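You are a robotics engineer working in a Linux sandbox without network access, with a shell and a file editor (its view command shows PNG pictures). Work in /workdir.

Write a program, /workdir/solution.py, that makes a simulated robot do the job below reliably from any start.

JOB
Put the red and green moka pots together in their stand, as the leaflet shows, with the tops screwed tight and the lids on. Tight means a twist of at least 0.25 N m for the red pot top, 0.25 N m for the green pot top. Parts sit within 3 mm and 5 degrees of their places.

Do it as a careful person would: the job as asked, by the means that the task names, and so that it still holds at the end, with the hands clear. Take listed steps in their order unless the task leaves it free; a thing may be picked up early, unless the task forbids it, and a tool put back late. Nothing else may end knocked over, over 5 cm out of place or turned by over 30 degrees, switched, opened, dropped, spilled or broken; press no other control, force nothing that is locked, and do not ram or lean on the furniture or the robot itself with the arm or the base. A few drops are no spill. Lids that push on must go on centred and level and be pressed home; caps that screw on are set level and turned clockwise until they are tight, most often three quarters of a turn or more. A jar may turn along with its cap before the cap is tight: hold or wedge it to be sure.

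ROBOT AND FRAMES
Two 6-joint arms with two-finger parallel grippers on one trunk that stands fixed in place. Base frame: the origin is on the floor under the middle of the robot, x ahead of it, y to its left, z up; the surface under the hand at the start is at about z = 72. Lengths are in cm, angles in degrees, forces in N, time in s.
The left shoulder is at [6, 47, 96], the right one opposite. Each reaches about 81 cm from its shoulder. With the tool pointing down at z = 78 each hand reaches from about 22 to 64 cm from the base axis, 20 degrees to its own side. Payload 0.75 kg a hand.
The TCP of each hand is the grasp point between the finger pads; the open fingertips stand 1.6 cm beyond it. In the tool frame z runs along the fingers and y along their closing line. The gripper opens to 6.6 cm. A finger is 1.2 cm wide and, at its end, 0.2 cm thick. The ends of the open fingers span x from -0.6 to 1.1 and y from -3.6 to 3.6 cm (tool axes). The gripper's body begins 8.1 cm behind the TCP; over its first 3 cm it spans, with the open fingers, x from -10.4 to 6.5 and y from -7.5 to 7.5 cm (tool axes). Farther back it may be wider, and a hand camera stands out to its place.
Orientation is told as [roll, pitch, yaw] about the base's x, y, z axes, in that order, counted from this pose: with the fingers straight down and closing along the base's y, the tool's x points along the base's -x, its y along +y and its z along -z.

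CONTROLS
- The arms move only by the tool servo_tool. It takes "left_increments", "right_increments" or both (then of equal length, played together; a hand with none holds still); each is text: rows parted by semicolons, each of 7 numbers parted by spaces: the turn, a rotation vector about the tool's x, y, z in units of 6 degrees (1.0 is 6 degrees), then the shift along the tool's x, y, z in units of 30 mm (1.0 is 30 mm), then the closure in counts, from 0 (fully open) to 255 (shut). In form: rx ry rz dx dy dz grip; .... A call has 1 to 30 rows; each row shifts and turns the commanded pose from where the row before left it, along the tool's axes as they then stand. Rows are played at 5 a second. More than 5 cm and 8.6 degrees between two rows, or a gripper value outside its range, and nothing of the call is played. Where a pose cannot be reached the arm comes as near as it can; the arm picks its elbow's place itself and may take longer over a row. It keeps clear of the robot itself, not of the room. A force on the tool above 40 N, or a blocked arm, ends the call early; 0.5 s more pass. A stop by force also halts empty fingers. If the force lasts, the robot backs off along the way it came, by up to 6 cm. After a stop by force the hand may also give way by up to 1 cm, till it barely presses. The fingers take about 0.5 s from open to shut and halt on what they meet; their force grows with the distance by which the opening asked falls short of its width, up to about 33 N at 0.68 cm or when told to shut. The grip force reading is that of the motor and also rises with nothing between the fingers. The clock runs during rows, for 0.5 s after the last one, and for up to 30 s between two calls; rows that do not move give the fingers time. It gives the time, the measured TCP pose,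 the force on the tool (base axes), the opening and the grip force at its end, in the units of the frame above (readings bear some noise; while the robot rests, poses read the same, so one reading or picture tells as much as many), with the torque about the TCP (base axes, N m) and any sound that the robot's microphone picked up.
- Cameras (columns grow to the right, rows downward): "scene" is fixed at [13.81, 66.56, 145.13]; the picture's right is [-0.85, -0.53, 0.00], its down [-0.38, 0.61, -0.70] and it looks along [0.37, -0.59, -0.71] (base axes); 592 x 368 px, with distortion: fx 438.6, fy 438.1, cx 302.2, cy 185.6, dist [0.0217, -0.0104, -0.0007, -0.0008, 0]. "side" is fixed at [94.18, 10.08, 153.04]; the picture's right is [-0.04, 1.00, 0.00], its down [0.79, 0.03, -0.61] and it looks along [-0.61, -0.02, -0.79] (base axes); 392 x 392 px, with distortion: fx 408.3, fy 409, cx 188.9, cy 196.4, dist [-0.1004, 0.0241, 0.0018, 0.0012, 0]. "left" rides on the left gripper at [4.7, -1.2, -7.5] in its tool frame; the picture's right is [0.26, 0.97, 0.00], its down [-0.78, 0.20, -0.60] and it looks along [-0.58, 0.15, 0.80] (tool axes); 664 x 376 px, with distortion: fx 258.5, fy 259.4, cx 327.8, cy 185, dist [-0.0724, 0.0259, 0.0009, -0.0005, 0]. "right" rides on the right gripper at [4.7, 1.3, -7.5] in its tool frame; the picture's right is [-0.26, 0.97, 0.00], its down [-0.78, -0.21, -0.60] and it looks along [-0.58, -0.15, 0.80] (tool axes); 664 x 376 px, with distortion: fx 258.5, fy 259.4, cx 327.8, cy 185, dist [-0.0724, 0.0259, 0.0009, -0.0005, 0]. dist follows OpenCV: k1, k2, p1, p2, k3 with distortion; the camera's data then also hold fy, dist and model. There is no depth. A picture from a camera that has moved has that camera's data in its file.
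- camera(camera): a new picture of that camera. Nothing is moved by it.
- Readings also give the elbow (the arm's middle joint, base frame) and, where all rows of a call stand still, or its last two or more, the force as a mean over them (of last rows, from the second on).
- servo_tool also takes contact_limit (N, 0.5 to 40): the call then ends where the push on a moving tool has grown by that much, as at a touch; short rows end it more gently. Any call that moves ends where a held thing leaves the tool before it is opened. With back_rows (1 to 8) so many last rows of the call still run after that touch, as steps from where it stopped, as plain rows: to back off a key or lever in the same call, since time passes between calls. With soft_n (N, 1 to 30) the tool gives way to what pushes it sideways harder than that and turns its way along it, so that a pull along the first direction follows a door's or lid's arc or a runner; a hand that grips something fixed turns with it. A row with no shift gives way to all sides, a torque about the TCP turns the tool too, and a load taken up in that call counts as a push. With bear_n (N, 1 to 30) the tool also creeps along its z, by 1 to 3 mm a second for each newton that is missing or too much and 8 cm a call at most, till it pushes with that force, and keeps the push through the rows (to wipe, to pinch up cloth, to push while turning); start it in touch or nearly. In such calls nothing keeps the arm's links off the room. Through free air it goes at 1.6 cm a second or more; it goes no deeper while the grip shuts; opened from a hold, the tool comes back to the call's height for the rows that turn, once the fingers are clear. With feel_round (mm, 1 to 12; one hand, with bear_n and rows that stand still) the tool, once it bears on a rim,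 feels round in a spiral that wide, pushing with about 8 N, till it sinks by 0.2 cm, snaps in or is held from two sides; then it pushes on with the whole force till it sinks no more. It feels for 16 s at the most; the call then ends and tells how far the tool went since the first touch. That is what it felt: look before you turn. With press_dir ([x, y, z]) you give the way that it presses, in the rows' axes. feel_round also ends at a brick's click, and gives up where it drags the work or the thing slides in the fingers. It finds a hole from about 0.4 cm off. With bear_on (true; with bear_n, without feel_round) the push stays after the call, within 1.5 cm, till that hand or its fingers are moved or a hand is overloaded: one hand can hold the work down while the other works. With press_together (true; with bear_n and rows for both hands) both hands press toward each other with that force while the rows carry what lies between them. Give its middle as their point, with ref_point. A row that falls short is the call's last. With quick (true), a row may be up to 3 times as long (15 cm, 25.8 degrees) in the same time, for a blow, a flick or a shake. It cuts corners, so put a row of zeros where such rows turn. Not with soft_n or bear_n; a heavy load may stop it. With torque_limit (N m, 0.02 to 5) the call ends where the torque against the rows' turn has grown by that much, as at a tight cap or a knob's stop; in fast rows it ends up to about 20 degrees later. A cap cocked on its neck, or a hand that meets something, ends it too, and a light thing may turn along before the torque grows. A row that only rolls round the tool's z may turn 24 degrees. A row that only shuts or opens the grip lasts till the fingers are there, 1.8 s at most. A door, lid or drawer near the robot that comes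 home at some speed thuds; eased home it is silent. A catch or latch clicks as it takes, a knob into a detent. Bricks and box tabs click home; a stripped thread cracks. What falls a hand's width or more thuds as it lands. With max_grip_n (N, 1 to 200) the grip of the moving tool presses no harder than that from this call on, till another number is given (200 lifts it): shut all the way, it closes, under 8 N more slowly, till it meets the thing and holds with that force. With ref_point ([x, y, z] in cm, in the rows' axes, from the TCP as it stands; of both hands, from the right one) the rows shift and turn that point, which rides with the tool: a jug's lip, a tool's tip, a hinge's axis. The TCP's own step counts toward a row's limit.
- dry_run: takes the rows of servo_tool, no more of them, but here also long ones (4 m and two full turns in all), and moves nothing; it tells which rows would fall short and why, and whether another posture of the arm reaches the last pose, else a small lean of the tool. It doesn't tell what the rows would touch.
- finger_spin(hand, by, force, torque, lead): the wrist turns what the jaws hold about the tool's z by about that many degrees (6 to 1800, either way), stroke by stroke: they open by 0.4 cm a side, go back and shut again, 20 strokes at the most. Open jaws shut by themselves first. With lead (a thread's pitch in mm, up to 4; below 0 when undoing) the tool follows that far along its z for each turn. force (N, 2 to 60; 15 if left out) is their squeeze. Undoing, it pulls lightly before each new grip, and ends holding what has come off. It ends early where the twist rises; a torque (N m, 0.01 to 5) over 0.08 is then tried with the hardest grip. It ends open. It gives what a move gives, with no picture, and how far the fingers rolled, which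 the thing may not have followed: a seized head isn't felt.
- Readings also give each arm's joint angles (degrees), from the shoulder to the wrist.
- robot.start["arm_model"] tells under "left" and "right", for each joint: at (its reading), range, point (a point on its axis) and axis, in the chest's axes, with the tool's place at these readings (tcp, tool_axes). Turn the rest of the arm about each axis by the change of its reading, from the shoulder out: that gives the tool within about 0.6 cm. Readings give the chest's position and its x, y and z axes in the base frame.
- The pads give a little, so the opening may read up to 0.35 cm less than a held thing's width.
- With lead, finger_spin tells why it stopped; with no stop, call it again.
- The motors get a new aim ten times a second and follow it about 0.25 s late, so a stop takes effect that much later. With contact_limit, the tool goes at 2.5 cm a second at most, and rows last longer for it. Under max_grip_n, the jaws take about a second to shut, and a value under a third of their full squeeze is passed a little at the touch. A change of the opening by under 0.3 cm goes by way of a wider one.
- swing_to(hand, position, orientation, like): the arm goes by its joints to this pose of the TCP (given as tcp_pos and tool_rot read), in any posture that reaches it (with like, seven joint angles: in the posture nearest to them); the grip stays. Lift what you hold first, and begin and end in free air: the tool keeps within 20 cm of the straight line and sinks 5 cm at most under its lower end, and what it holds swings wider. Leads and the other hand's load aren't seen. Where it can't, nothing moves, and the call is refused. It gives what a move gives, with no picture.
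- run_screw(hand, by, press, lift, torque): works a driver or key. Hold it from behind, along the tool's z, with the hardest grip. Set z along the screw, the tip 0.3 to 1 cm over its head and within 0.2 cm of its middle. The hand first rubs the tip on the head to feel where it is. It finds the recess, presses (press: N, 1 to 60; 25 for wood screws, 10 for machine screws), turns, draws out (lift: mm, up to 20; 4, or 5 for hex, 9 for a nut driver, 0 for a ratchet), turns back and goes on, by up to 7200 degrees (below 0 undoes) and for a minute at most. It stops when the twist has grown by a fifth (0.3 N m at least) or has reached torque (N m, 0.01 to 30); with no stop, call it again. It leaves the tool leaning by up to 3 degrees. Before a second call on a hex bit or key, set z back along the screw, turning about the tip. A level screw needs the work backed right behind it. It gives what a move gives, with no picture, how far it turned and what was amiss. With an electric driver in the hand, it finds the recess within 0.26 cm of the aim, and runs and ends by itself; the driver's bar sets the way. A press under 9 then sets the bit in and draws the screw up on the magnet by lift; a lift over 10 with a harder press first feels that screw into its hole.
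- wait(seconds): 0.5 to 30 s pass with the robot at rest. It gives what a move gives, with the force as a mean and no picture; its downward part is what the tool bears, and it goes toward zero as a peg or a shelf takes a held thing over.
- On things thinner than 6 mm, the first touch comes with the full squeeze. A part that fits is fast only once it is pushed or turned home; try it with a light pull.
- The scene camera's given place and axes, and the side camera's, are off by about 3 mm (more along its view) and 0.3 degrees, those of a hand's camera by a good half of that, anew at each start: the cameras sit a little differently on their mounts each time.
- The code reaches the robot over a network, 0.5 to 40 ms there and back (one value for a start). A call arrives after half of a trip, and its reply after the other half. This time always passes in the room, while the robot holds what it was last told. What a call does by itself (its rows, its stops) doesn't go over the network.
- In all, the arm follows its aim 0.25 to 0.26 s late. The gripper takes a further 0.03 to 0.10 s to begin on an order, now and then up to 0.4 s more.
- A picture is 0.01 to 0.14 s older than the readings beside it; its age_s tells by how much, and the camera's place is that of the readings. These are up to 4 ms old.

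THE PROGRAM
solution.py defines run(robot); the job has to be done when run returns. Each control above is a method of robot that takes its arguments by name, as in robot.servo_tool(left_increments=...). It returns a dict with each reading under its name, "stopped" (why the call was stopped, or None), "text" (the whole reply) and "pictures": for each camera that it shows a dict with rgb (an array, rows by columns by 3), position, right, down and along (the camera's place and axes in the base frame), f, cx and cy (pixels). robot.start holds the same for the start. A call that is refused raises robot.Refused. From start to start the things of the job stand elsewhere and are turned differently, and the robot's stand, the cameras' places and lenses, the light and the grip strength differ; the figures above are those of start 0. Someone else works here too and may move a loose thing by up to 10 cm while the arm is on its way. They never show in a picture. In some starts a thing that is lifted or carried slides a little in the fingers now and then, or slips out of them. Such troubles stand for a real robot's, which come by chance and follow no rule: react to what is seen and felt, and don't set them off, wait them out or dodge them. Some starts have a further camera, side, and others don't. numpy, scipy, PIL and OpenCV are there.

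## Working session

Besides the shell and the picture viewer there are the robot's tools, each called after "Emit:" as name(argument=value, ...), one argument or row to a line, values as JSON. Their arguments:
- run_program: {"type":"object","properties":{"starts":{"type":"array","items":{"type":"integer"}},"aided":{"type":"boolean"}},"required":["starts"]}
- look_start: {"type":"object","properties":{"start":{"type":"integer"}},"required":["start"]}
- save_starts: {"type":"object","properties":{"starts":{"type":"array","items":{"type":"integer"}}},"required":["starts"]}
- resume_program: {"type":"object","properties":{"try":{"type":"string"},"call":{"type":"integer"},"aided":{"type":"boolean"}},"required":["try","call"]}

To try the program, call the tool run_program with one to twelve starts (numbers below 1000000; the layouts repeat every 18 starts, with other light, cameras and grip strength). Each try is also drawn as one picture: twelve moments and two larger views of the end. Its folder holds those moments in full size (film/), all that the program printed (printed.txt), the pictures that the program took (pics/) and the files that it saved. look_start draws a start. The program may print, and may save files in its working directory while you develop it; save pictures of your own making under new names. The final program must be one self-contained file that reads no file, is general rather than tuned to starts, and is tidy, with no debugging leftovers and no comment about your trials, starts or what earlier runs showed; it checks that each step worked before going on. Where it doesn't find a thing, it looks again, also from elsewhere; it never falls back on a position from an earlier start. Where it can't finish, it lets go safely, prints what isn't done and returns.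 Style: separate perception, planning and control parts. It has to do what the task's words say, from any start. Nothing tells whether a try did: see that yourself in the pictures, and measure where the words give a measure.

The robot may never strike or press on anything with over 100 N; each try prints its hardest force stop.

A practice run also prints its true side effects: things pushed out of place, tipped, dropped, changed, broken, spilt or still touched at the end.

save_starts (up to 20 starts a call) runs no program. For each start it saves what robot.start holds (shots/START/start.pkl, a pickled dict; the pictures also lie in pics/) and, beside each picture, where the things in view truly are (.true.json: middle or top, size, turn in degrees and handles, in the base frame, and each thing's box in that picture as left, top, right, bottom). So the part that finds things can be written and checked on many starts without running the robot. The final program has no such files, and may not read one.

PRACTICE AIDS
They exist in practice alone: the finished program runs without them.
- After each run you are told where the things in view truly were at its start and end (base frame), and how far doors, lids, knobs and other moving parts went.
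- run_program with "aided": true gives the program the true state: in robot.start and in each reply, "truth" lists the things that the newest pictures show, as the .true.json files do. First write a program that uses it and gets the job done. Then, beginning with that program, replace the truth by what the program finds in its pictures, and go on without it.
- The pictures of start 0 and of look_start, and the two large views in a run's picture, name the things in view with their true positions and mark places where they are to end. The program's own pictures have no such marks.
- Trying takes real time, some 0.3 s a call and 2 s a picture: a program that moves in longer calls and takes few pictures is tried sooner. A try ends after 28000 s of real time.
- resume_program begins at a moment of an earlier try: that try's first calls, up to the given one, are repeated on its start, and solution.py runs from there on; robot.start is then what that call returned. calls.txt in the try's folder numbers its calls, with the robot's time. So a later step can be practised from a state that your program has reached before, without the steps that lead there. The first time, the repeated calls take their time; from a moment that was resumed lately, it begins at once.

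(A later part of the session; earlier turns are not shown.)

View /workdir/v/m.png

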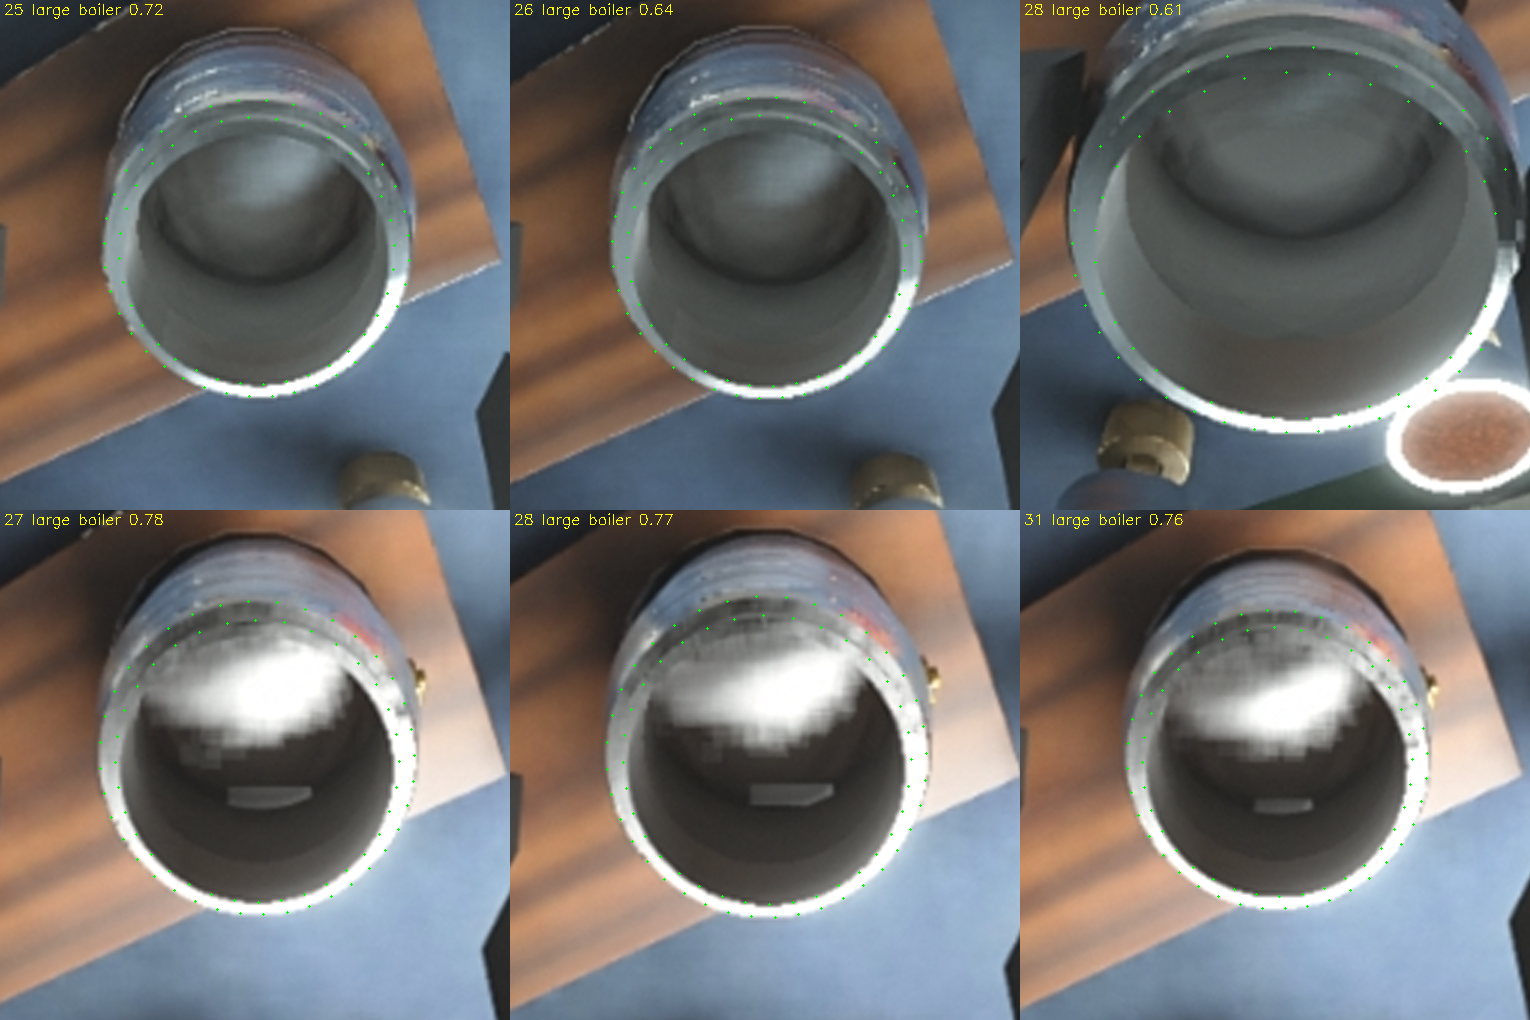

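```bash
cd /workdir && cat build.sh && wc -l src/* && cat src/a_geometry* src/a2_things*
```

```text
#!/bin/bash
cd /workdir
CORE=$(ls src/*.py | sort -V | tr '\n' ' ')
case "$1" in
 core) cat $(cat src/ORDER) exp/dbg.py "${@:2}" > solution.py;;
 final) cat $(cat src/ORDER) > solution.py;;
esac
python3 -c "import ast;ast.parse(open('solution.py').read())"
     1 src/ORDER
    63 src/a2_things.py
   184 src/a_geometry.py
   215 src/b_view.py
   171 src/c_calib.py
   285 src/d_detect.py
   417 src/p_plan.py
   246 src/x_arm.py
   463 src/y_job.py
  2045 total
import collections
import itertools
import math
from dataclasses import dataclass, replace

import cv2
import numpy as np
from scipy import ndimage, sparse
from scipy.optimize import linear_sum_assignment
from scipy.sparse import csgraph
from scipy.spatial.transform import Rotation

# ======================================================================================
# Geometry and kinematics (cm and radians, unless a name or comment says degrees)
# ======================================================================================

UP = np.array([0.0, 0.0, 1.0])
TOOL_DOWN = np.diag([-1.0, 1.0, -1.0])
MOVING_JOINTS = [0, 1, 3, 4, 5, 6]
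rad, deg, norm = np.radians, np.degrees, np.linalg.norm
ROLL_RANGE = rad(166)  # of the last joint, either way, with some to spare


def turn(vector):
    """Rotation matrix of a rotation vector."""
    return cv2.Rodrigues(np.asarray(vector, float))[0]


def turn_of(matrix):
    """Rotation vector of a rotation matrix."""
    return Rotation.from_matrix(matrix).as_rotvec()


def nearest_rotation(matrix):
    left, _, right = np.linalg.svd(matrix)
    return left @ right


def wrap(angle):
    return (angle + np.pi) % (2 * np.pi) - np.pi


def bearing(vector):
    return math.atan2(vector[1], vector[0])


def level(angle):
    """Level unit vector with this bearing."""
    return np.array([math.cos(angle), math.sin(angle), 0.0])


def at_height(point, z):
    return np.array([point[0], point[1], z], float)


def hand_yaw(axes):
    """The bearing that the hand's camera faces."""
    return bearing(axes[:, 1]) - np.pi / 2


def hand_axes(yaw, lean=0.0):
    """Tool axes with the camera facing `yaw` and the fingers leaning that way by `lean`."""
    return turn(UP * yaw) @ turn([0.0, -lean, 0.0]) @ TOOL_DOWN


@dataclass
class Pose:
    point: np.ndarray
    axes: np.ndarray

    def to_world(self, local):
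        return self.point + np.asarray(local) @ self.axes.T

    def to_local(self, world):
        return (np.asarray(world) - self.point) @ self.axes

    def shifted(self, shift):
        return Pose(self.point + shift, self.axes)

    def turned(self, vector, about):
        rotation = turn(vector)
        return Pose(about + rotation @ (self.point - about), rotation @ self.axes)

    def __matmul__(self, local):
        return Pose(self.to_world(local.point), self.axes @ local.axes)

    @property
    def inverse(self):
        return Pose(-self.point @ self.axes, self.axes.T)

    @property
    def yaw(self):
        return bearing(self.axes[:, 0])

    @property
    def tilt(self):
        return math.acos(min(1.0, abs(self.axes[2, 2])))

    def error_to(self, other):
        return np.r_[other.point - self.point, turn_of(other.axes @ self.axes.T)]


def upright(point, yaw=0.0):
    return Pose(np.array(point, float), turn(UP * yaw))


class Chain:
    """The six joints of one arm."""

    def __init__(self, model, chest):
        self.home = rad(np.array(model["at"])[MOVING_JOINTS])
        self.limits = rad(np.array(model["range"])[MOVING_JOINTS])
        self.points = chest.to_world(np.array(model["point"])[MOVING_JOINTS])
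        axes = np.array(model["axis"])[MOVING_JOINTS] @ chest.axes.T
        self.axes = axes / norm(axes, axis=1)[:, None]
        tool_axes = nearest_rotation(chest.axes @ np.array(model["tool_axes"]).T)
        self.tool = Pose(chest.to_world(model["tcp"]), tool_axes)
        self.shoulder, elbow, wrist = self.points[[1, 2, 4]]
        self.span = norm(elbow - self.shoulder) + norm(wrist - elbow)
        self.hand_length = norm(self.tool.point - wrist)

    def state(self, joints):
        """Tool pose, Jacobian and a point on each joint's axis."""
        rotation, shift = np.eye(3), np.zeros(3)
        axes, points = np.zeros((6, 3)), np.zeros((6, 3))
        for i in range(6):
            axes[i], points[i] = rotation @ self.axes[i], rotation @ self.points[i] + shift
            rotation = rotation @ turn(self.axes[i] * (joints[i] - self.home[i]))
            shift = points[i] - rotation @ self.points[i]
        pose = Pose(rotation @ self.tool.point + shift, rotation @ self.tool.axes)
        return pose, np.vstack([np.cross(axes, pose.point - points).T, axes.T]), points

    def pose(self, joints):
        return self.state(joints)[0]

    def solve(self, pose, seed):
        """Joint angles near `seed` that bring the tool to `pose`, or as near as they can."""
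        joints = np.array(seed, float)
        for _ in range(40):
            reached, jacobian, _ = self.state(joints)
            error = reached.error_to(pose)
            if np.abs(error).max() < 1e-5:
                break
            step = np.linalg.solve(jacobian.T @ jacobian + 1e-4 * np.eye(6), jacobian.T @ error)
            joints = np.clip(joints + step * min(1.0, 0.25 / np.abs(step).max()), *self.limits.T)
        return joints

    def wrist(self, pose):
        return pose.point - self.hand_length * pose.axes[:, 2]

    def slack(self, pose):
        """How much farther the arm could stretch with the hand turned as in `pose`."""
        return self.span - norm(self.wrist(pose) - self.shoulder)

    def bend(self, pose):
        """How far the hand is bent down from the forearm's line. Near zero the wrist can't follow."""
        offset, along = self.wrist(pose) - self.shoulder, pose.axes[:, 2]
        forearm = math.atan2(offset[2], norm(offset[:2])) - math.acos(min(1.0, norm(offset) / self.span))
        return forearm - math.atan2(along[2], along @ level(bearing(offset)))

    def heading(self, point):
        return bearing(point - self.shoulder)

    def roll(self, pose):
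        """About the angle of the last joint in `pose`."""
        return wrap(hand_yaw(pose.axes) - self.heading(self.wrist(pose)))

    def line(self, start, end, step):
        """Poses on the straight way, `step` cm apart, with the roll kept inside the wrist's range."""
        swing = self.roll(end) - self.roll(start)
        swing += wrap(self.heading(self.wrist(end)) - self.heading(self.wrist(start)))
        tilt, shift = turn_of(turn(-UP * swing) @ end.axes @ start.axes.T), end.point - start.point
        count = max(1, math.ceil(norm(shift) / step), math.ceil(math.hypot(swing, norm(tilt)) / rad(7.0)))
        return [self.drawn_in(Pose(start.point + shift * share,
                                   turn(UP * swing * share) @ turn(tilt * share) @ start.axes), 0.5)
                for share in np.arange(1, count + 1) / count]

    def drawn_in(self, pose, slack):
        """The pose, shifted toward the shoulder if the arm would have less slack than that."""
        offset = self.wrist(pose) - self.shoulder
        excess = norm(offset[:2]) - math.sqrt(max((self.span - slack) ** 2 - offset[2] ** 2, 0.0))
        return pose.shifted(-level(bearing(offset)) * max(excess, 0.0))


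# ======================================================================================
# The things of the job
# ======================================================================================

SIZES = ("large", "small")  # the red pot and the green pot
KINDS = ("boiler", "funnel", "gasket", "plate", "top", "lid")  # in the leaflet's order


@dataclass(frozen=True)
class Shape:
    """A round part. Heights count from its foot."""
    kind: str
    size: str
    radius: float
    height: float
    rings: tuple        # radius and height of the edges that show from above
    seat: float         # height of its foot over the board when it has been set in its place
    entry: float        # how far over its seat it meets the part under it
    held_width: float
    held_height: float  # where the pads touch it
    tip_height: float   # of the fingertips when they hold it
    squeeze: float      # N

    def __str__(self):
        return f"{self.size} {self.kind}"

    @property
    def overlap(self):
        """How far the fingers reach down beside it."""
        return self.height - self.tip_height


def pot_shapes(size):
    neck, tall, top = (2.4, 6.2, 7.4) if size == "large" else (2.0, 5.4, 6.4)
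    cup, rim = tall - 0.92, tall + 1.5
    return [
        Shape("boiler", size, neck + 0.6, tall, ((neck + 0.02, tall), (neck - 0.22, tall)),
              1.5, 0.9, 2 * neck + 1.1, tall - 2.2, tall - 2.8, 20),
        Shape("funnel", size, neck, cup, ((neck + 0.035, cup), (neck - 0.36, cup)),
              2.5, 3.0, 2 * neck - 0.15, cup - 0.05, cup - 0.55, 15),
        Shape("gasket", size, neck + 0.25, 0.8, ((neck + 0.27, 0.78), (neck - 0.44, 0.55)),
              rim - 0.3, 0.4, 2 * neck + 0.45, 0.5, 0.18, 18),
        Shape("plate", size, neck - 0.15, 1.2, ((neck - 0.15, 0.15),),
              rim + 0.3, 0.3, 1.1, 0.85, 0.4, 18),
        Shape("top", size, neck + 0.7, top, ((neck + 0.71, top), (neck + 0.47, top), (0.42, top - 1.2)),
              rim - 0.85, 1.4, 2 * neck + 1.3, top - 0.3, top - 2.4, 30),
        Shape("lid", size, neck + 0.7, 3.1, ((neck + 0.7, 0.8), (0.57, 3.1)),
              rim + top - 2.0, 0.7, 1.5, 2.6, 1.8, 20)]


SHAPES = {(shape.kind, size): shape for size in SIZES for shape in pot_shapes(size)}
HANDLE_LENGTH = 3.2  # beyond a top's rim
COLLAR_HEIGHT = 2.0  # of the wider foot of a top, on which the fingertips can press

STAND_SIZE, POCKET_FLOOR = (21.0, 8.4, 2.4), 1.5
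POCKETS = {"large": (-6.0, 3.07), "small": (6.0, 2.67)}  # place along the stand, radius

BOARD_SIZE = (54.0, 33.0)
HOLDERS = ((5.0, -11.5, 0.0), (-5.0, -11.5, 0.0))  # on the board, for the funnels
RAILS = ((14.0, -11.5, 0.0), (-14.0, -11.5, 0.0))  # on the board, for the filter plates
HOLDER_RADIUS, HOLDER_HEIGHT, RAIL_HEIGHT = 1.5, 1.6, 0.7
```

```bash
cd /workdir && cat src/b_view* src/c_calib*
```

```text
# ======================================================================================
# Perception: pictures and edges
# ======================================================================================

# Outline of the finger on the tool's +y side, with y counted from its pad.
FINGER_OUTLINE = np.array(
    [(x, y, 1.65) for x in (-0.6, 0.8) for y in (0.0, 0.3)]
    + [(x, y, -3.7) for x in (-2.9, 1.3) for y in (0.3, 2.2)]
    + [(1.9, 1.2, -3.7), (1.9, 2.6, -3.7)]
    + [(x, y, -6.0) for x in (-3.5, 1.6) for y in (0.3, 4.0)])


def sample(image, pixels):
    """Bilinear samples of an image at an array of (column, row) places."""
    flat = np.asarray(pixels, np.float32).reshape(-1, 2)
    padded = np.vstack([flat, np.zeros((-len(flat) % 512, 2), np.float32)]).reshape(-1, 512, 2)
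    values = cv2.remap(image, padded, None, cv2.INTER_LINEAR, borderMode=cv2.BORDER_CONSTANT)
    values = values.reshape(-1, *image.shape[2:])[:len(flat)]
    return values.reshape(pixels.shape[:-1] + image.shape[2:])


class View:
    """A picture and the camera that took it."""

    def __init__(self, picture):
        self.rgb = np.ascontiguousarray(picture["rgb"])
        self.focal = np.array([picture["f"], picture.get("fy", picture["f"])], float)
        self.middle = np.array([picture["cx"], picture["cy"]], float)
        self.distortion = np.array(picture.get("dist", np.zeros(5)), float)
        axes = nearest_rotation(np.array([picture[k] for k in ("right", "down", "along")]).T)
        self.camera = Pose(np.array(picture["position"], float), axes)
        self.tone = cv2.GaussianBlur(self.rgb.astype(np.float32) / 255, (0, 0), 0.6) ** 0.7
        self.free = np.zeros(self.rgb.shape[:2], np.float32)  # 1 where the picture shows the room
        self.free[4:-4, 4:-4] = 1

    def hide(self, points):
        """Leaves the convex thing with these corner points out of the picture's free part."""
        hull = cv2.convexHull(self.project(points).round().astype(np.int32))
        cv2.fillConvexPoly(self.free, hull, 0)
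        cv2.polylines(self.free, [hull], True, 0, 6)

    def project(self, points):
        local = self.camera.to_local(points)
        depth = np.maximum(local[..., 2], 0.05)
        x, y = local[..., 0] / depth, local[..., 1] / depth
        r2 = np.minimum(x * x + y * y, 9.0)
        k1, k2, p1, p2, k3 = self.distortion
        gain = 1 + r2 * (k1 + r2 * (k2 + r2 * k3))
        bent = np.stack([x * gain + 2 * p1 * x * y + p2 * (r2 + 2 * x * x),
                         y * gain + p1 * (r2 + 2 * y * y) + 2 * p2 * x * y], -1)
        return np.clip(bent * self.focal + self.middle, -4000, 4000)

    def undistort(self, pixels):
        matrix = np.diag(np.r_[self.focal, 1.0])
        matrix[:2, 2] = self.middle
        pixels = np.asarray(pixels, float).reshape(-1, 1, 2)
        flat = cv2.undistortPointsIter(pixels, matrix, self.distortion, None, None, (3, 30, 1e-8))
        return flat.reshape(-1, 2)

    def sees(self, points):
        return sample(self.free, self.project(points)) > 0.99

    def normals(self, points, tangents):
        """Pixels of points on a curve and the curve's normals in the picture."""
        pixels = self.project(points)
        along = self.project(points + 0.01 * tangents) - pixels
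        along /= norm(along, axis=-1, keepdims=True) + 1e-12
        return pixels, np.stack([-along[..., 1], along[..., 0]], -1)

    def trace(self, points, tangents, reach):
        """Looks for the edge within `reach` pixels of each point on a curve."""
        pixels, normals = self.normals(points, tangents)
        steps = np.arange(-reach - 0.75, reach + 0.8, 0.25)
        profile = sample(self.tone, pixels[:, None] + steps[:, None] * normals[:, None])
        change, steps = profile[:, 4:] - profile[:, :-4], steps[2:-2]
        strength = norm(change, axis=2)
        peak = np.zeros(strength.shape, bool)
        peak[:, 1:-1] = (strength[:, 1:-1] >= strength[:, :-2]) & (strength[:, 1:-1] > strength[:, 2:])
        merit = peak * np.sqrt(strength) * np.exp(-0.5 * (steps / reach) ** 2)
        rows, best = np.arange(len(points)), np.clip(merit.argmax(1), 1, len(steps) - 2)
        before, top, after = (strength[rows, best + k] for k in (-1, 0, 1))
        fine = np.clip(0.5 * (before - after) / (before - 2 * top + after - 1e-9), -1, 1)
        visible = sample(self.free, pixels) > 0.99
        found = visible & (merit.max(1) > 0)
        slope = np.stack([((self.project(points + 0.01 * axis) - pixels) * normals).sum(1) / 0.01
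                          for axis in np.eye(3)], 1)
        glare = visible & (profile.min(axis=(1, 2)) > 0.97)
        return Trace(steps[best] + 0.25 * fine, slope, top * found, np.sign(change[rows, best].sum(1)), visible, glare)


class HandView(View):
    """A hand camera's picture, with the arm's readings when it was taken."""

    def __init__(self, picture, side, joints, read_tool, opening):
        super().__init__(picture)
        self.side, self.joints, self.tool = side, joints, read_tool
        self.mount = Pose(read_tool.to_local(self.camera.point), read_tool.axes.T @ self.camera.axes)
        for sign in (1, -1):
            self.hide(read_tool.to_world((FINGER_OUTLINE + [0, opening / 2, 0]) * [1, sign, 1]))


@dataclass
class Trace:
    offset: np.ndarray    # pixels from each point to its edge
    slope: np.ndarray     # pixels that the point moves that way for a cm along x, y and z
    strength: np.ndarray
    sign: np.ndarray      # 1 where the picture gets brighter that way
    visible: np.ndarray
    glare: np.ndarray     # where the picture is too bright to show an edge


def edge_weights(strength, miss, reach):
    return strength ** 2 / (strength ** 2 + 0.04 ** 2) / (1 + (miss / (0.4 * reach)) ** 2) ** 2


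@dataclass
class Outline:
    """Edges of a thing as points with tangents, in the thing's own frame."""
    points: np.ndarray
    tangents: np.ndarray

    @staticmethod
    def rings(rings, spacing=0.2):
        points, tangents = [], []
        for radius, height in rings:
            count = max(16, int(2 * np.pi * radius / spacing))
            angle = np.arange(count) * 2 * np.pi / count
            cos, sin, one = np.cos(angle), np.sin(angle), np.ones(count)
            points.append(np.c_[radius * cos, radius * sin, height * one])
            tangents.append(np.c_[-sin, cos, 0 * one])
        return Outline(np.vstack(points), np.vstack(tangents))

    @staticmethod
    def lines(lines, height, spacing=0.2):
        points, tangents = [], []
        for start, end in np.array(lines, float):
            count = max(1, int(norm(end - start) / spacing))
            share = (np.arange(count)[:, None] + 0.5) / count
            points.append(np.c_[start + share * (end - start), np.full(count, height)])
            tangents.append(np.tile(np.r_[(end - start) / norm(end - start), 0.0], (count, 1)))
        return Outline(np.vstack(points), np.vstack(tangents))

    @staticmethod
    def rectangle(length, width, height, spacing):
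        corners = np.array([(1, 1), (-1, 1), (-1, -1), (1, -1)]) * [length / 2, width / 2]
        return Outline.lines(list(zip(corners, np.roll(corners, -1, 0))), height, spacing)

    def shifted(self, shift):
        return Outline(self.points + shift, self.tangents)

    def __add__(self, other):
        return Outline(np.vstack([self.points, other.points]), np.vstack([self.tangents, other.tangents]))


@dataclass
class Fit:
    pose: Pose
    support: float  # share of the visible outline that lies on an edge
    seen: float     # share of the outline that is visible


def edge_scores(views, points, tangents):
    """How well each row of points, with their tangents, lies on edges in the views."""
    total, count = 0.0, 0.0
    for view in views:
        pixels, normals = view.normals(points, tangents)
        soft = cv2.GaussianBlur(view.tone, (0, 0), 1.0)
        slope_x, slope_y = (sample(cv2.Sobel(soft, -1, *order), pixels) for order in ((1, 0), (0, 1)))
        across = norm(slope_x * normals[..., :1] + slope_y * normals[..., 1:], axis=-1)
        along = norm(slope_x * normals[..., 1:] - slope_y * normals[..., :1], axis=-1)
        visible = sample(view.free, pixels) > 0.99
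        total = total + (visible * (across - 2 * along).clip(0) / (across + 0.25)).sum(1)
        count = count + visible.sum(1)
    return total / (count + 0.25 * points.shape[1])


def search_outline(view, outline, pose, span, step=0.07):
    """The few level shifts of `pose`, within `span`, at which the outline lies best on edges."""
    ticks = np.arange(-span, span + 1e-6, step)
    shifts = np.stack(np.meshgrid(ticks, ticks, [0.0]), -1).reshape(-1, 1, 3)
    scores = edge_scores([view], pose.to_world(outline.points[::2]) + shifts, outline.tangents[::2] @ pose.axes.T)
    peaks = scores * (scores == ndimage.maximum_filter(scores.reshape(len(ticks), -1), 3).ravel())
    return [pose.shifted(shift) for shift in shifts[np.argsort(-peaks)[:3], 0]]


def fit_outline(views, outline, pose, spread, reaches=(4, 3, 2, 1.5, 1.5)):
    """Refines `pose` so that the outline lies on the edges in the views.

    `spread` is how far the pose may be off: three shifts and three turns along its own axes.
    Bright things bleed into dark ones in a picture; that shift is fitted along with the pose.
    """
    start, bleed = pose, 0.1
    frame = np.kron(np.eye(2), start.axes)
    prior = np.zeros((7, 7))
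    prior[:6, :6] = frame @ np.diag(1 / np.square(spread)) @ frame.T
    prior[6, 6] = 1 / 0.1 ** 2
    for reach in reaches:
        points, tangents = pose.to_world(outline.points), outline.tangents @ pose.axes.T
        traces = [view.trace(points, tangents, reach) for view in views]
        rows = np.vstack([np.c_[trace.slope, np.cross(points - pose.point, trace.slope), -trace.sign]
                          for trace in traces])
        offset = np.concatenate([trace.offset for trace in traces])
        strength = np.concatenate([trace.strength for trace in traces])
        wanted = np.r_[pose.error_to(start), 0.1]
        step = np.r_[np.zeros(6), bleed]
        for _ in range(4):
            weighted = rows.T * edge_weights(strength, offset - rows @ step, reach)
            step = np.linalg.solve(weighted @ rows + prior, weighted @ offset + prior @ wanted)
        pose, bleed = Pose(pose.point + step[:3], turn(step[3:6]) @ pose.axes), step[6]
    visible = np.concatenate([trace.visible for trace in traces])
    hits = (np.abs(offset - rows @ step) < 0.6) & (strength > 0.025)
    glare = sum(trace.glare.sum() for trace in traces)
    return Fit(pose, hits.sum() / max(visible.sum() - 0.7 * glare, 1), visible.mean())


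# ======================================================================================
# Perception: where the hands truly are
# ======================================================================================

EDGE_WEIGHT = 0.5  # of a point on an edge, whose errors are shared with its neighbours


class Calibration:
    """What an arm's readings are off by: its joints' zeros and its camera's seat."""

    SPREAD = np.r_[rad([1.0, 1.0, 1.0, 3.0, 3.0, 3.0]), [0.17] * 3, rad([0.17] * 3)]

    def __init__(self, chain):
        self.chain, self.values = chain, np.zeros(12)

    @property
    def offsets(self):
        return self.values[:6]

    def tool(self, joints):
        return self.chain.pose(joints + self.offsets)

    def place(self, view):
        """Sets the view's camera pose. Returns how that pose changes with the values."""
        tool, jacobian, _ = self.chain.state(view.joints + self.offsets)
        view.tool = tool
        view.camera = Pose(tool.to_world(view.mount.point + self.values[6:9]),
                           tool.axes @ turn(self.values[9:]) @ view.mount.axes)
        jacobian[:3] += np.cross(jacobian[3:].T, view.camera.point - tool.point).T
        return np.hstack([jacobian, np.kron(np.eye(2), tool.axes)])


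def find_features(view):
    """Undistorted places and descriptors of the distinct spots in a view."""
    grey = (np.sqrt(cv2.cvtColor(view.rgb, cv2.COLOR_RGB2GRAY) / 255) * 255).astype(np.uint8)
    mask = cv2.erode(view.free.astype(np.uint8), np.ones((9, 9), np.uint8))
    sift = cv2.SIFT_create(nfeatures=1500, contrastThreshold=0.015, enable_precise_upscale=True)
    spots, descriptors = sift.detectAndCompute(grey, mask)
    if len(spots) < 2:
        return np.zeros((2, 2)), np.zeros((2, 128), np.float32)
    return view.undistort([spot.pt for spot in spots]), np.sqrt(descriptors / descriptors.sum(1, keepdims=True))


def match_features(first, second):
    """Index pairs of the spots that two views share."""
    likeness = first[1] @ second[1].T
    ours, theirs = np.arange(len(likeness)), likeness.argmax(1)
    best, mutual = likeness[ours, theirs], likeness.argmax(0)[theirs] == ours
    likeness[ours, theirs] = 0
    pairs = np.c_[ours, theirs][mutual & (1 - best < 0.5 * (1 - likeness.max(1)))]
    if len(pairs) < 12:
        return []
    _, agree = cv2.findEssentialMat(first[0][pairs[:, 0]], second[0][pairs[:, 1]], np.eye(3),
                                    cv2.RANSAC, 0.999, 0.004)
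    return pairs[agree.ravel() > 0] if agree is not None and agree.sum() >= 12 else []


def find_tracks(views):
    """Spots seen in three or more views: for each sighting its spot, its view and its place."""
    features = [find_features(view) for view in views]
    owner = np.concatenate([[i] * len(places) for i, (places, _) in enumerate(features)])
    first = np.searchsorted(owner, np.arange(len(views)))
    links = np.array([(first[i] + ours, first[j] + theirs) for i in range(len(views)) for j in range(i)
                      for ours, theirs in match_features(features[i], features[j])]).reshape(-1, 2)
    graph = sparse.coo_matrix((np.ones(len(links)), links.T), (len(owner),) * 2)
    count, spot = csgraph.connected_components(graph, directed=False)
    sightings = np.bincount(spot)
    distinct_views = np.bincount(np.unique(np.c_[spot, owner], axis=0)[:, 0], minlength=count)
    keep = ((sightings >= 3) & (sightings == distinct_views))[spot]
    places = np.vstack([places for places, _ in features])
    return np.unique(spot[keep], return_inverse=True)[1], owner[keep], places[keep]


def calibrate(views, calibrations):
    """Fits the arms' calibrations so that the views agree on the spots that they share.

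    Returns how firmly that fixes the calibrations' values, as an information matrix.
    """
    sides = list(calibrations)
    prior = np.tile(1 / Calibration.SPREAD ** 2, len(sides))
    spot, owner, places = find_tracks(views)
    if len(spot) == 0:
        return np.diag(prior)
    gather = sparse.csr_matrix((np.ones(len(spot)), (spot, np.arange(len(spot)))))

    def per_spot(values):
        return (gather @ values.reshape(len(spot), -1)).reshape(-1, *values.shape[1:])

    def cameras():
        slopes = np.zeros((len(views), 6, len(sides), 12))
        for slope, view in zip(slopes, views):
            slope[:, sides.index(view.side)] = calibrations[view.side].place(view)
        return (np.array([view.camera.point for view in views])[owner],
                np.array([view.camera.axes for view in views])[owner],
                slopes.reshape(len(views), 6, -1)[owner])

    def triangulate(centres, axes):
        rays = np.einsum("nij,nj->ni", axes, np.c_[places, np.ones(len(places))])
        rays /= norm(rays, axis=1)[:, None]
        across = np.eye(3) - rays[:, :, None] * rays[:, None]
        guess = centres + 35.0 * rays
        return np.linalg.solve(per_spot(across + 1e-4 * np.eye(3)),
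                               per_spot(across @ centres[..., None] + 1e-4 * guess[..., None]))[..., 0]

    focal = views[0].focal[0]
    for round_ in range(26):
        centres, axes, slopes = cameras()
        if round_ in (0, 4, 8):
            points = triangulate(centres, axes)
        offset = points[spot] - centres
        local = np.einsum("nji,nj->ni", axes, offset)
        depth = np.maximum(local[:, 2:], 1.0)
        miss = (local[:, :2] / depth - places) * focal
        weight = (local[:, 2] > 4) / (1 + (miss ** 2).sum(1) / max(0.6, 30 * 0.75 ** round_) ** 2) / 0.6
        by_local = np.concatenate([np.tile(np.eye(2), (len(spot), 1, 1)), (-local[:, :2] / depth)[..., None]], 2)
        by_point = by_local @ axes.transpose(0, 2, 1) * (focal * weight / depth[:, 0])[:, None, None]
        by_values = np.concatenate([-by_point, np.cross(by_point, offset[:, None])], 2) @ slopes
        weighted = (miss * weight[:, None])[..., None]
        transposed = by_point.transpose(0, 2, 1)
        inverse = np.linalg.inv(per_spot(transposed @ by_point) + 1e-3 * np.eye(3))
        coupling, pull = per_spot(transposed @ by_values), per_spot(transposed @ weighted)
        rows, shared = by_values.reshape(-1, len(prior)), (inverse @ coupling).reshape(-1, len(prior))
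        values = np.concatenate([calibrations[side].values for side in sides])
        information = rows.T @ rows - coupling.reshape(shared.shape).T @ shared + np.diag(prior)
        step = -np.linalg.solve(information, rows.T @ weighted.ravel() - shared.T @ pull.ravel() + prior * values)
        points -= (inverse @ (pull + coupling @ step[:, None]))[..., 0]
        for side, part in zip(sides, (values + step).reshape(-1, 12)):
            calibrations[side].values = part
    cameras()
    return information


def refine(views, calibrations, information, things):
    """Fits the calibrations and the things' places together, to the things' edges in the views.

    The things stay upright and keep their heights over one another.
    """
    sides, count = list(calibrations), len(information)
    prior = np.diag(np.r_[np.zeros(count), 1.0, 100.0, np.tile([1.0, 1.0, 100.0], len(things))])
    prior[:count, :count] = information
    total = np.zeros(len(prior))  # the change so far: values, height, bleed, each thing's x, y and yaw
    for reach in (4, 2.5, 1.5, 1.5):
        blocks, traces = [], []
        for view in views:
            by_values, first = calibrations[view.side].place(view), 12 * sides.index(view.side)
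            for i, thing in enumerate(things):
                points = thing.pose.to_world(thing.outline.points)
                if view.sees(points).mean() < 0.3:
                    continue
                trace = view.trace(points, thing.outline.tangents @ thing.pose.axes.T, reach)
                block, slope = np.zeros((len(points), len(prior))), trace.slope
                block[:, first:first + 12] = -np.c_[slope, np.cross(points - view.camera.point, slope)] @ by_values
                block[:, count:count + 2] = np.c_[slope[:, 2], -trace.sign]
                block[:, count + 2 + 3 * i:][:, :3] = np.c_[slope[:, :2], np.cross(points - thing.pose.point, slope)[:, 2]]
                blocks.append(block)
                traces.append(trace)
        rows, strength = np.vstack(blocks), np.concatenate([trace.strength for trace in traces])
        offset = np.concatenate([trace.offset for trace in traces]) - rows[:, count + 1] * total[count + 1]
        step = np.zeros(len(prior))
        for _ in range(3):
            weighted = rows.T * edge_weights(strength, offset - rows @ step, reach) * EDGE_WEIGHT
            step = np.linalg.solve(weighted @ rows + prior, weighted @ offset - prior @ total)
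        total += step
        for side, change in zip(sides, step[:count].reshape(-1, 12)):
            calibrations[side].values += change
        for thing, (x, y, yaw) in zip(things, step[count + 2:].reshape(-1, 3)):
            thing.pose = thing.pose.turned(UP * yaw, thing.pose.point).shifted([x, y, step[count]])
    for view in views:
        calibrations[view.side].place(view)
```

```bash
cd /workdir && cat src/d_detect.py
```

```text
# ======================================================================================
# Perception: finding the things
# ======================================================================================

BOARD_HEIGHT = 73.2  # about; it is measured
RESTING_HEIGHTS = (0.0, -1.2, POCKET_FLOOR, STAND_SIZE[2])  # over the board: it, the table, a pocket, the stand
LEAST_SUPPORT, GOOD_SUPPORT = 0.42, 0.7  # share of an outline that must, and that should lie on edges
BOARD_OUTLINE = Outline.rectangle(*BOARD_SIZE, 0.0, 1.0)
STAND_OUTLINE = sum((Outline.rings([(radius, STAND_SIZE[2])]).shifted([along, 0, 0])
                     for along, radius in POCKETS.values()), Outline.rectangle(*STAND_SIZE, 0.3))

# Blueness, greenness and lightness, counted from the board's.
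BOARD_TINT, WOOD, COFFEE = (0.0, 0.0, 0.0), (-0.5, -0.02, -0.05), (-0.75, -0.03, -0.15)
WHITE, DARK_METAL = (-0.2, 0.0, 0.27), (-0.2, 0.01, -0.3)
PAINT = {"large": (-0.75, -0.21, -0.1), "small": (-0.09, 0.21, -0.1)}
SHADED_PAINT = {"large": (-0.47, -0.11, -0.6), "small": (-0.18, 0.09, -0.6)}


def patches(shape):
    """What a part looks like from above: inner radius, outer radius, height and tint of its patches."""
    return {"boiler": [(0.0, 1.3, shape.height, DARK_METAL)],
            "funnel": [(0.0, 1.3, shape.rings[0][1], COFFEE)],
            "gasket": [(shape.radius - 0.5, shape.radius - 0.2, 0.8, WHITE), (0.0, 0.9, 0.55, BOARD_TINT)],
            "plate": [(0.7, 1.3, 0.15, WHITE)],
            "top": [(0.8, 2.0, shape.height, SHADED_PAINT[shape.size])],
            "lid": [(1.2, 2.2, 0.8, PAINT[shape.size])]}[shape.kind]


@dataclass(eq=False)
class Thing:
    outline: Outline
    pose: Pose          # of its foot; a top's x axis points along its handle
    shape: Shape = None

    def __str__(self):
        return str(self.shape or "stand")

    @property
    def middle(self):
        """The middle of a part's upper rim."""
        return self.pose.to_world([0.0, 0.0, self.shape.rings[0][1]])


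def tints(tone):
    red, green, blue = np.moveaxis(np.log(tone + 0.05), -1, 0)
    return np.stack([blue - red, green - (red + blue) / 2, (red + green + blue) / 3], -1)


def likeness(tint, wanted):
    """From 1 for the wanted tint down to 0 for a very different one."""
    spread = np.array([0.07, 0.04, 0.35]) + [0.2, 0.25, 0.0] * np.abs(wanted)
    return 1 / (1 + (((tint - wanted) / spread) ** 2).sum(-1) / 4)


def balanced(views, board):
    """The views that show enough of the board, with their tints counted from the board's."""
    ticks = (np.arange(1 - size / 2, size / 2 - 0.9, 0.5) for size in BOARD_SIZE)
    points = board.to_world(np.stack(np.meshgrid(*ticks, [0.0]), -1).reshape(-1, 3))
    kept = []
    for view in views:
        tint = tints(view.tone)
        seen = sample(tint, view.project(points))[view.sees(points)]
        if len(seen) > 150:
            view.tint = np.float32(tint - np.median(seen[seen[:, 0] >= np.median(seen[:, 0])], axis=0))
            kept.append(view)
    return kept


class Chart:
    """Views redrawn from straight above, as they meet level planes."""

    def __init__(self, views, middle, half_size, cell):
        self.views, self.cell, self.layers = views, cell, {}
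        xs, ys = (centre + np.arange(-half, half + cell / 2, cell) for centre, half in zip(middle, half_size))
        self.grid = np.stack(np.meshgrid(xs, ys, [middle[2]], indexing="ij"), -1)[:, :, 0]

    def layer(self, height):
        """Sums over the views, at this height: their weights, tints and doubled edge directions."""
        height = round(height, 2)
        if height not in self.layers:
            coarse = cv2.resize(self.grid, None, fx=0.25, fy=0.25) + UP * height
            empty = np.zeros(self.grid.shape[:2] + (6,), np.float32)
            self.layers[height] = sum((self.share(view, coarse) for view in self.views), empty)
        return self.layers[height]

    def share(self, view, coarse):
        ray, size = view.camera.point - coarse, self.grid.shape[1::-1]
        sharpness = cv2.resize(np.float32(20 * ray[..., 2] / (ray ** 2).sum(2)).clip(0, 1), size)
        pixels = cv2.resize(np.float32(view.project(coarse)), size)
        tone, free, tint = (cv2.remap(image, pixels, None, cv2.INTER_LINEAR)
                            for image in (view.tone, view.free, view.tint))
        weight, soft = (free > 0.99) * sharpness ** 2, cv2.GaussianBlur(tone, (5, 5), 0.8)
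        by_x, by_y = (cv2.Sobel(soft, -1, *order, scale=1 / 8) for order in ((0, 1), (1, 0)))
        cos, sin = (cv2.transform(part, np.ones((1, 3))) for part in (by_x ** 2 - by_y ** 2, 2 * by_x * by_y))
        gain = weight / (cv2.magnitude(cos, sin) + 0.025 ** 2)
        return cv2.merge([weight, *(weight * plane for plane in cv2.split(tint)), gain * cos, gain * sin])

    def offsets(self, reach):
        ticks = np.arange(-math.ceil(reach / self.cell), math.ceil(reach / self.cell) + 1) * self.cell
        return np.meshgrid(ticks, ticks, indexing="ij")

    @staticmethod
    def gather(image, kernel):
        return cv2.filter2D(np.float32(image), -1, np.float32(kernel), borderType=cv2.BORDER_CONSTANT)

    def tint(self, height):
        sums = self.layer(height)
        return sums[..., 1:4] / (sums[..., :1] + 1e-4)

    def patch_tint(self, inner, outer, height):
        distance = np.hypot(*self.offsets(outer))
        kernel = (distance >= inner) & (distance <= outer)
        sums = self.gather(self.layer(height)[..., :4], kernel / kernel.sum())
        return sums[..., 1:] / (sums[..., :1] + 1e-3)

    def ring_score(self, radius, height):
        """For each place: how much of a ring around it lies on edges, from -1 to 1."""
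        x, y = self.offsets(radius + 3 * self.cell)
        kernel, angle = np.exp(-((np.hypot(x, y) - radius) / self.cell) ** 2), 2 * np.arctan2(y, x)
        kernel, sums = kernel / kernel.sum(), self.layer(height)
        edges = self.gather(sums[..., 4], kernel * np.cos(angle)) + self.gather(sums[..., 5], kernel * np.sin(angle))
        return edges / (self.gather(sums[..., 0], kernel) + 0.1)

    def rings_score(self, rings, lift):
        scores = [self.ring_score(radius, height + lift) for radius, height in rings]
        return np.average(scores, axis=0, weights=[radius for radius, _ in rings])

    def part_scores(self, shape, lift):
        """For each place: how well the edges and the colours fit this part, standing `lift` over the board."""
        edges = self.rings_score(shape.rings, lift)
        if shape.kind == "plate":  # unlike a gasket, it has no hole
            edges -= self.ring_score(shape.radius - 0.7, 0.15 + lift).clip(0)
        return edges, np.prod([likeness(self.patch_tint(inner, outer, height + lift), tint)
                               for inner, outer, height, tint in patches(shape)], axis=0)

    def best_box(self, merit, size, yaws):
        """The box in which the merit stands out most from the merit just around it, and by how much."""
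        x, y = self.offsets(norm(size) / 2 + 3)
        scores = []
        for yaw in yaws:
            beyond = np.maximum(np.abs(x * math.cos(yaw) + y * math.sin(yaw)) - size[0] / 2,
                                np.abs(y * math.cos(yaw) - x * math.sin(yaw)) - size[1] / 2)
            inside, around = beyond < 0, (beyond > 0) & (beyond < 2)
            scores.append(self.gather(merit, inside / inside.sum() - around / around.sum()))
        which, row, column = np.unravel_index(np.argmax(scores), (len(yaws),) + merit.shape)
        return upright(self.grid[row, column], yaws[which]), np.max(scores)


def glimpse_board(views):
    """Where the blue board lies, roughly, or None. Its x axis points to the robot's left."""
    for view in views:
        view.tint = np.float32(tints(view.tone))
    chart = Chart(views, (45.0, 0.0, BOARD_HEIGHT), (35, 65), 0.5)
    blue, green, _ = cv2.split(chart.tint(0.0))
    pose, contrast = chart.best_box((blue - 2 * np.abs(green)).clip(0, 0.2), BOARD_SIZE, rad(np.arange(60, 121, 2)))
    return pose if contrast > 0.02 else None


def find_board(views):
    pose = glimpse_board(views)
    if pose is None:
        return None
    fit = fit_outline(views, BOARD_OUTLINE, pose, [1, 1, 0.3, 1e-4, 1e-4, 0.03], reaches=(10, 6, 4, 3, 2))
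    return Thing(BOARD_OUTLINE, fit.pose)


def find_stand(views, board):
    """The stand, with its x axis pointing from the large pocket to the small one, or None."""
    chart = Chart(balanced(views, board), board.point, (24, 34), 0.25)
    tint = chart.tint(STAND_SIZE[2])
    pose, _ = chart.best_box(likeness(tint, WOOD) * (1 - likeness(tint, BOARD_TINT)), STAND_SIZE[:2],
                             rad(np.arange(0, 180, 3)))
    fits = [fit_outline(chart.views, STAND_OUTLINE, pose.turned(UP * flip, pose.point),
                        [1, 1, 0.2, 1e-4, 1e-4, 0.05], reaches=(8, 5, 3, 2, 1.5)) for flip in (0, np.pi)]
    best = max(fits, key=lambda fit: fit.support)
    return Thing(STAND_OUTLINE, best.pose) if best.support > 0.4 else None


def find_loaded_stand(views, board, near, uppermost):
    """The stand, somewhere about the pose `near`, found by the thing that is uppermost at each pocket, or None."""
    chart, scores = Chart(balanced(views, board), near.point, (20, 20), 0.125), []
    for thing, (_, radius) in zip(uppermost, POCKETS.values()):
        rings = thing.shape.rings if thing.shape else [(radius, STAND_SIZE[2])]
        scores.append(ndimage.maximum_filter(chart.rings_score(rings, thing.pose.point[2] - near.point[2]).clip(0), 3))
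    yaws = near.yaw + rad(np.arange(-40, 41))
    pairs = np.array([np.prod([ndimage.shift(score, -along * level(yaw)[:2] / chart.cell, order=0)
                               for score, (along, _) in zip(scores, POCKETS.values())], axis=0) for yaw in yaws])
    which, row, column = np.unravel_index(pairs.argmax(), pairs.shape)
    return Thing(STAND_OUTLINE, upright(chart.grid[row, column], yaws[which])) if pairs.max() > 0.2 else None


def handle_yaw(views, shape, foot):
    """The bearing of a top's handle, from the edges of its bar and of the spout opposite."""
    rim = shape.radius
    outline = Outline.lines([[(rim + 0.3, y), (rim + 2.0, y)] for y in (-0.38, 0.38)], shape.height - 1.0, 0.1)
    outline += Outline.lines([[(-rim - 0.5, 0), (-rim + 0.1, y)] for y in (-0.85, 0.85)], shape.height, 0.1)
    yaws = rad(np.arange(0, 360, 1.5))
    axes = np.array([turn(UP * yaw).T for yaw in yaws])
    scores = edge_scores(views, foot + outline.points @ axes, outline.tangents @ axes)
    return yaws[ndimage.gaussian_filter1d(scores, 1.5, mode="wrap").argmax()]


def part_candidates(chart, board, shape, lifts):
    """Places where a part may stand: for each its merit, how well the colours fit, and the part's foot."""
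    to_holder = np.min([norm(chart.grid - board.to_world(place), axis=2) for place in HOLDERS], axis=0)
    for lift in {*lifts, RAIL_HEIGHT * (shape.kind == "plate")}:
        edges, colours = chart.part_scores(shape, lift)
        merit = edges * colours * (shape.kind == "funnel" or to_holder > 2.0)
        peaks = (edges == ndimage.maximum_filter(edges, 9)) & (merit > 0.2)
        yield from zip(merit[peaks], colours[peaks], chart.grid[peaks] + UP * lift)


def find_parts(views, board, shapes, taken=(), lifts=(0.0,), near=None):
    """Those of the parts that show in the views, away from the things that are `taken`."""
    area = (board.point, (22, 33)) if near is None else (at_height(near, board.point[2]), (17, 17))
    chart = Chart(balanced(views, board), *area, 0.125)
    if not chart.views:
        return {}
    candidates = [(merit, colours, foot, i) for i, shape in enumerate(shapes)
                  for merit, colours, foot in part_candidates(chart, board, shape, lifts)
                  if all(norm((foot - other.pose.point)[:2]) > other.shape.radius for other in taken)]
    sites, feet, scores = [], {}, np.zeros((len(shapes), len(candidates)))
    tries = collections.Counter()
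    for _, colours, foot, i in sorted(candidates, key=lambda candidate: -candidate[0]):
        site = next((j for j, other in enumerate(sites) if norm((foot - other)[:2]) < 3.3), len(sites))
        if site == len(sites):
            sites.append(foot)
        tries[i, site] += 1
        if tries[i, site] <= len(lifts):
            fit = fit_outline(chart.views, Outline.rings(shapes[i].rings), upright(foot),
                              [0.3, 0.3, 0.02, 1e-4, 1e-4, 1e-4], reaches=(3, 2, 1.5))
            if fit.support > 0.36 and fit.support * colours > max(scores[i, site], 0.2):
                scores[i, site], feet[i, site] = fit.support * colours, fit.pose.point
    found = {}
    for i, site in zip(*linear_sum_assignment(scores, maximize=True)):
        if (i, site) in feet:
            shape, foot = shapes[i], feet[i, site]
            yaw = handle_yaw(chart.views, shape, foot) if shape.kind == "top" else 0.0
            found[shape] = Thing(Outline.rings(shape.rings), upright(foot, yaw), shape)
    return found


def shows(views, board, part):
    """Whether the views show a part at its place, by its edges and its colour."""
    inner, outer, height, tint = patches(part.shape)[0]
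    chart = Chart(balanced(views, board), part.pose.point, (4, 4), 0.125)
    fit = fit_outline(views, part.outline, part.pose, [0.2, 0.2, 0.1, 0.01, 0.01, 1e-3], (2, 1.5))
    return (fit.support > LEAST_SUPPORT and bool(chart.views)
            and likeness(chart.patch_tint(inner, outer, height)[32, 32], tint) > 0.45)


def as_seated(view, part):
    """A seated part with the edges that show it best. A plate, white on white, shows by the gasket round it."""
    if part.shape.kind != "plate":
        return part
    upper, lower = (Outline.rings([(part.shape.radius + 0.4, z)]) for z in (0.18, -0.6))
    facing = ((part.pose.to_local(view.camera.point) - lower.points) * lower.points)[:, :2].sum(1) > 0
    return replace(part, outline=upper + Outline(lower.points[facing], lower.tangents[facing]))


def measure(view, thing, span=0.8, rise=0.1, tilt=0.005, askew=False):
    """The pose of a thing that is about where it is thought to be, or None if it isn't there.

    It may be `span` to the side, about `rise` higher or lower, and tilted by about `tilt`. With
    `askew` it may also have swung in the fingers, or hang by one side on the rim of the part under it.
    """
    def fits(start, tilt, reaches=(3, 2.5, 2, 1.5, 1.5)):
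        spread = [1, 1, rise, tilt, tilt, 1e-3 if thing.shape else 0.03]
        return [fit_outline([view], thing.outline, pose, spread, reaches)
                for pose in [start, *search_outline(view, thing.outline, start, span)]]

    def merit(fit):
        miss = thing.pose.error_to(fit.pose)
        return fit.support - 0.1 * norm(miss[:3]) - 0.5 * norm(miss[3:])

    found = fits(thing.pose, tilt)
    if rise > 0.2 and max(found, key=merit).support < GOOD_SUPPORT:
        for pose in (thing.pose.shifted(UP * rise * share) for share in (-2.6, -1.3, 0.0, 1.3)):
            found += fits(pose, tilt) + fits(pose, tilt, (7, 5, 4, 3, 2, 1.5, 1.5))
        for way in range(0, 360, 60) if askew else ():
            found += fits(thing.pose.turned(level(rad(way)) * rad(7), thing.middle).shifted(UP * 0.2), 0.06)
    fit = max(found, key=merit)
    return fit.pose if fit.seen > 0.1 and fit.support > LEAST_SUPPORT else None
```

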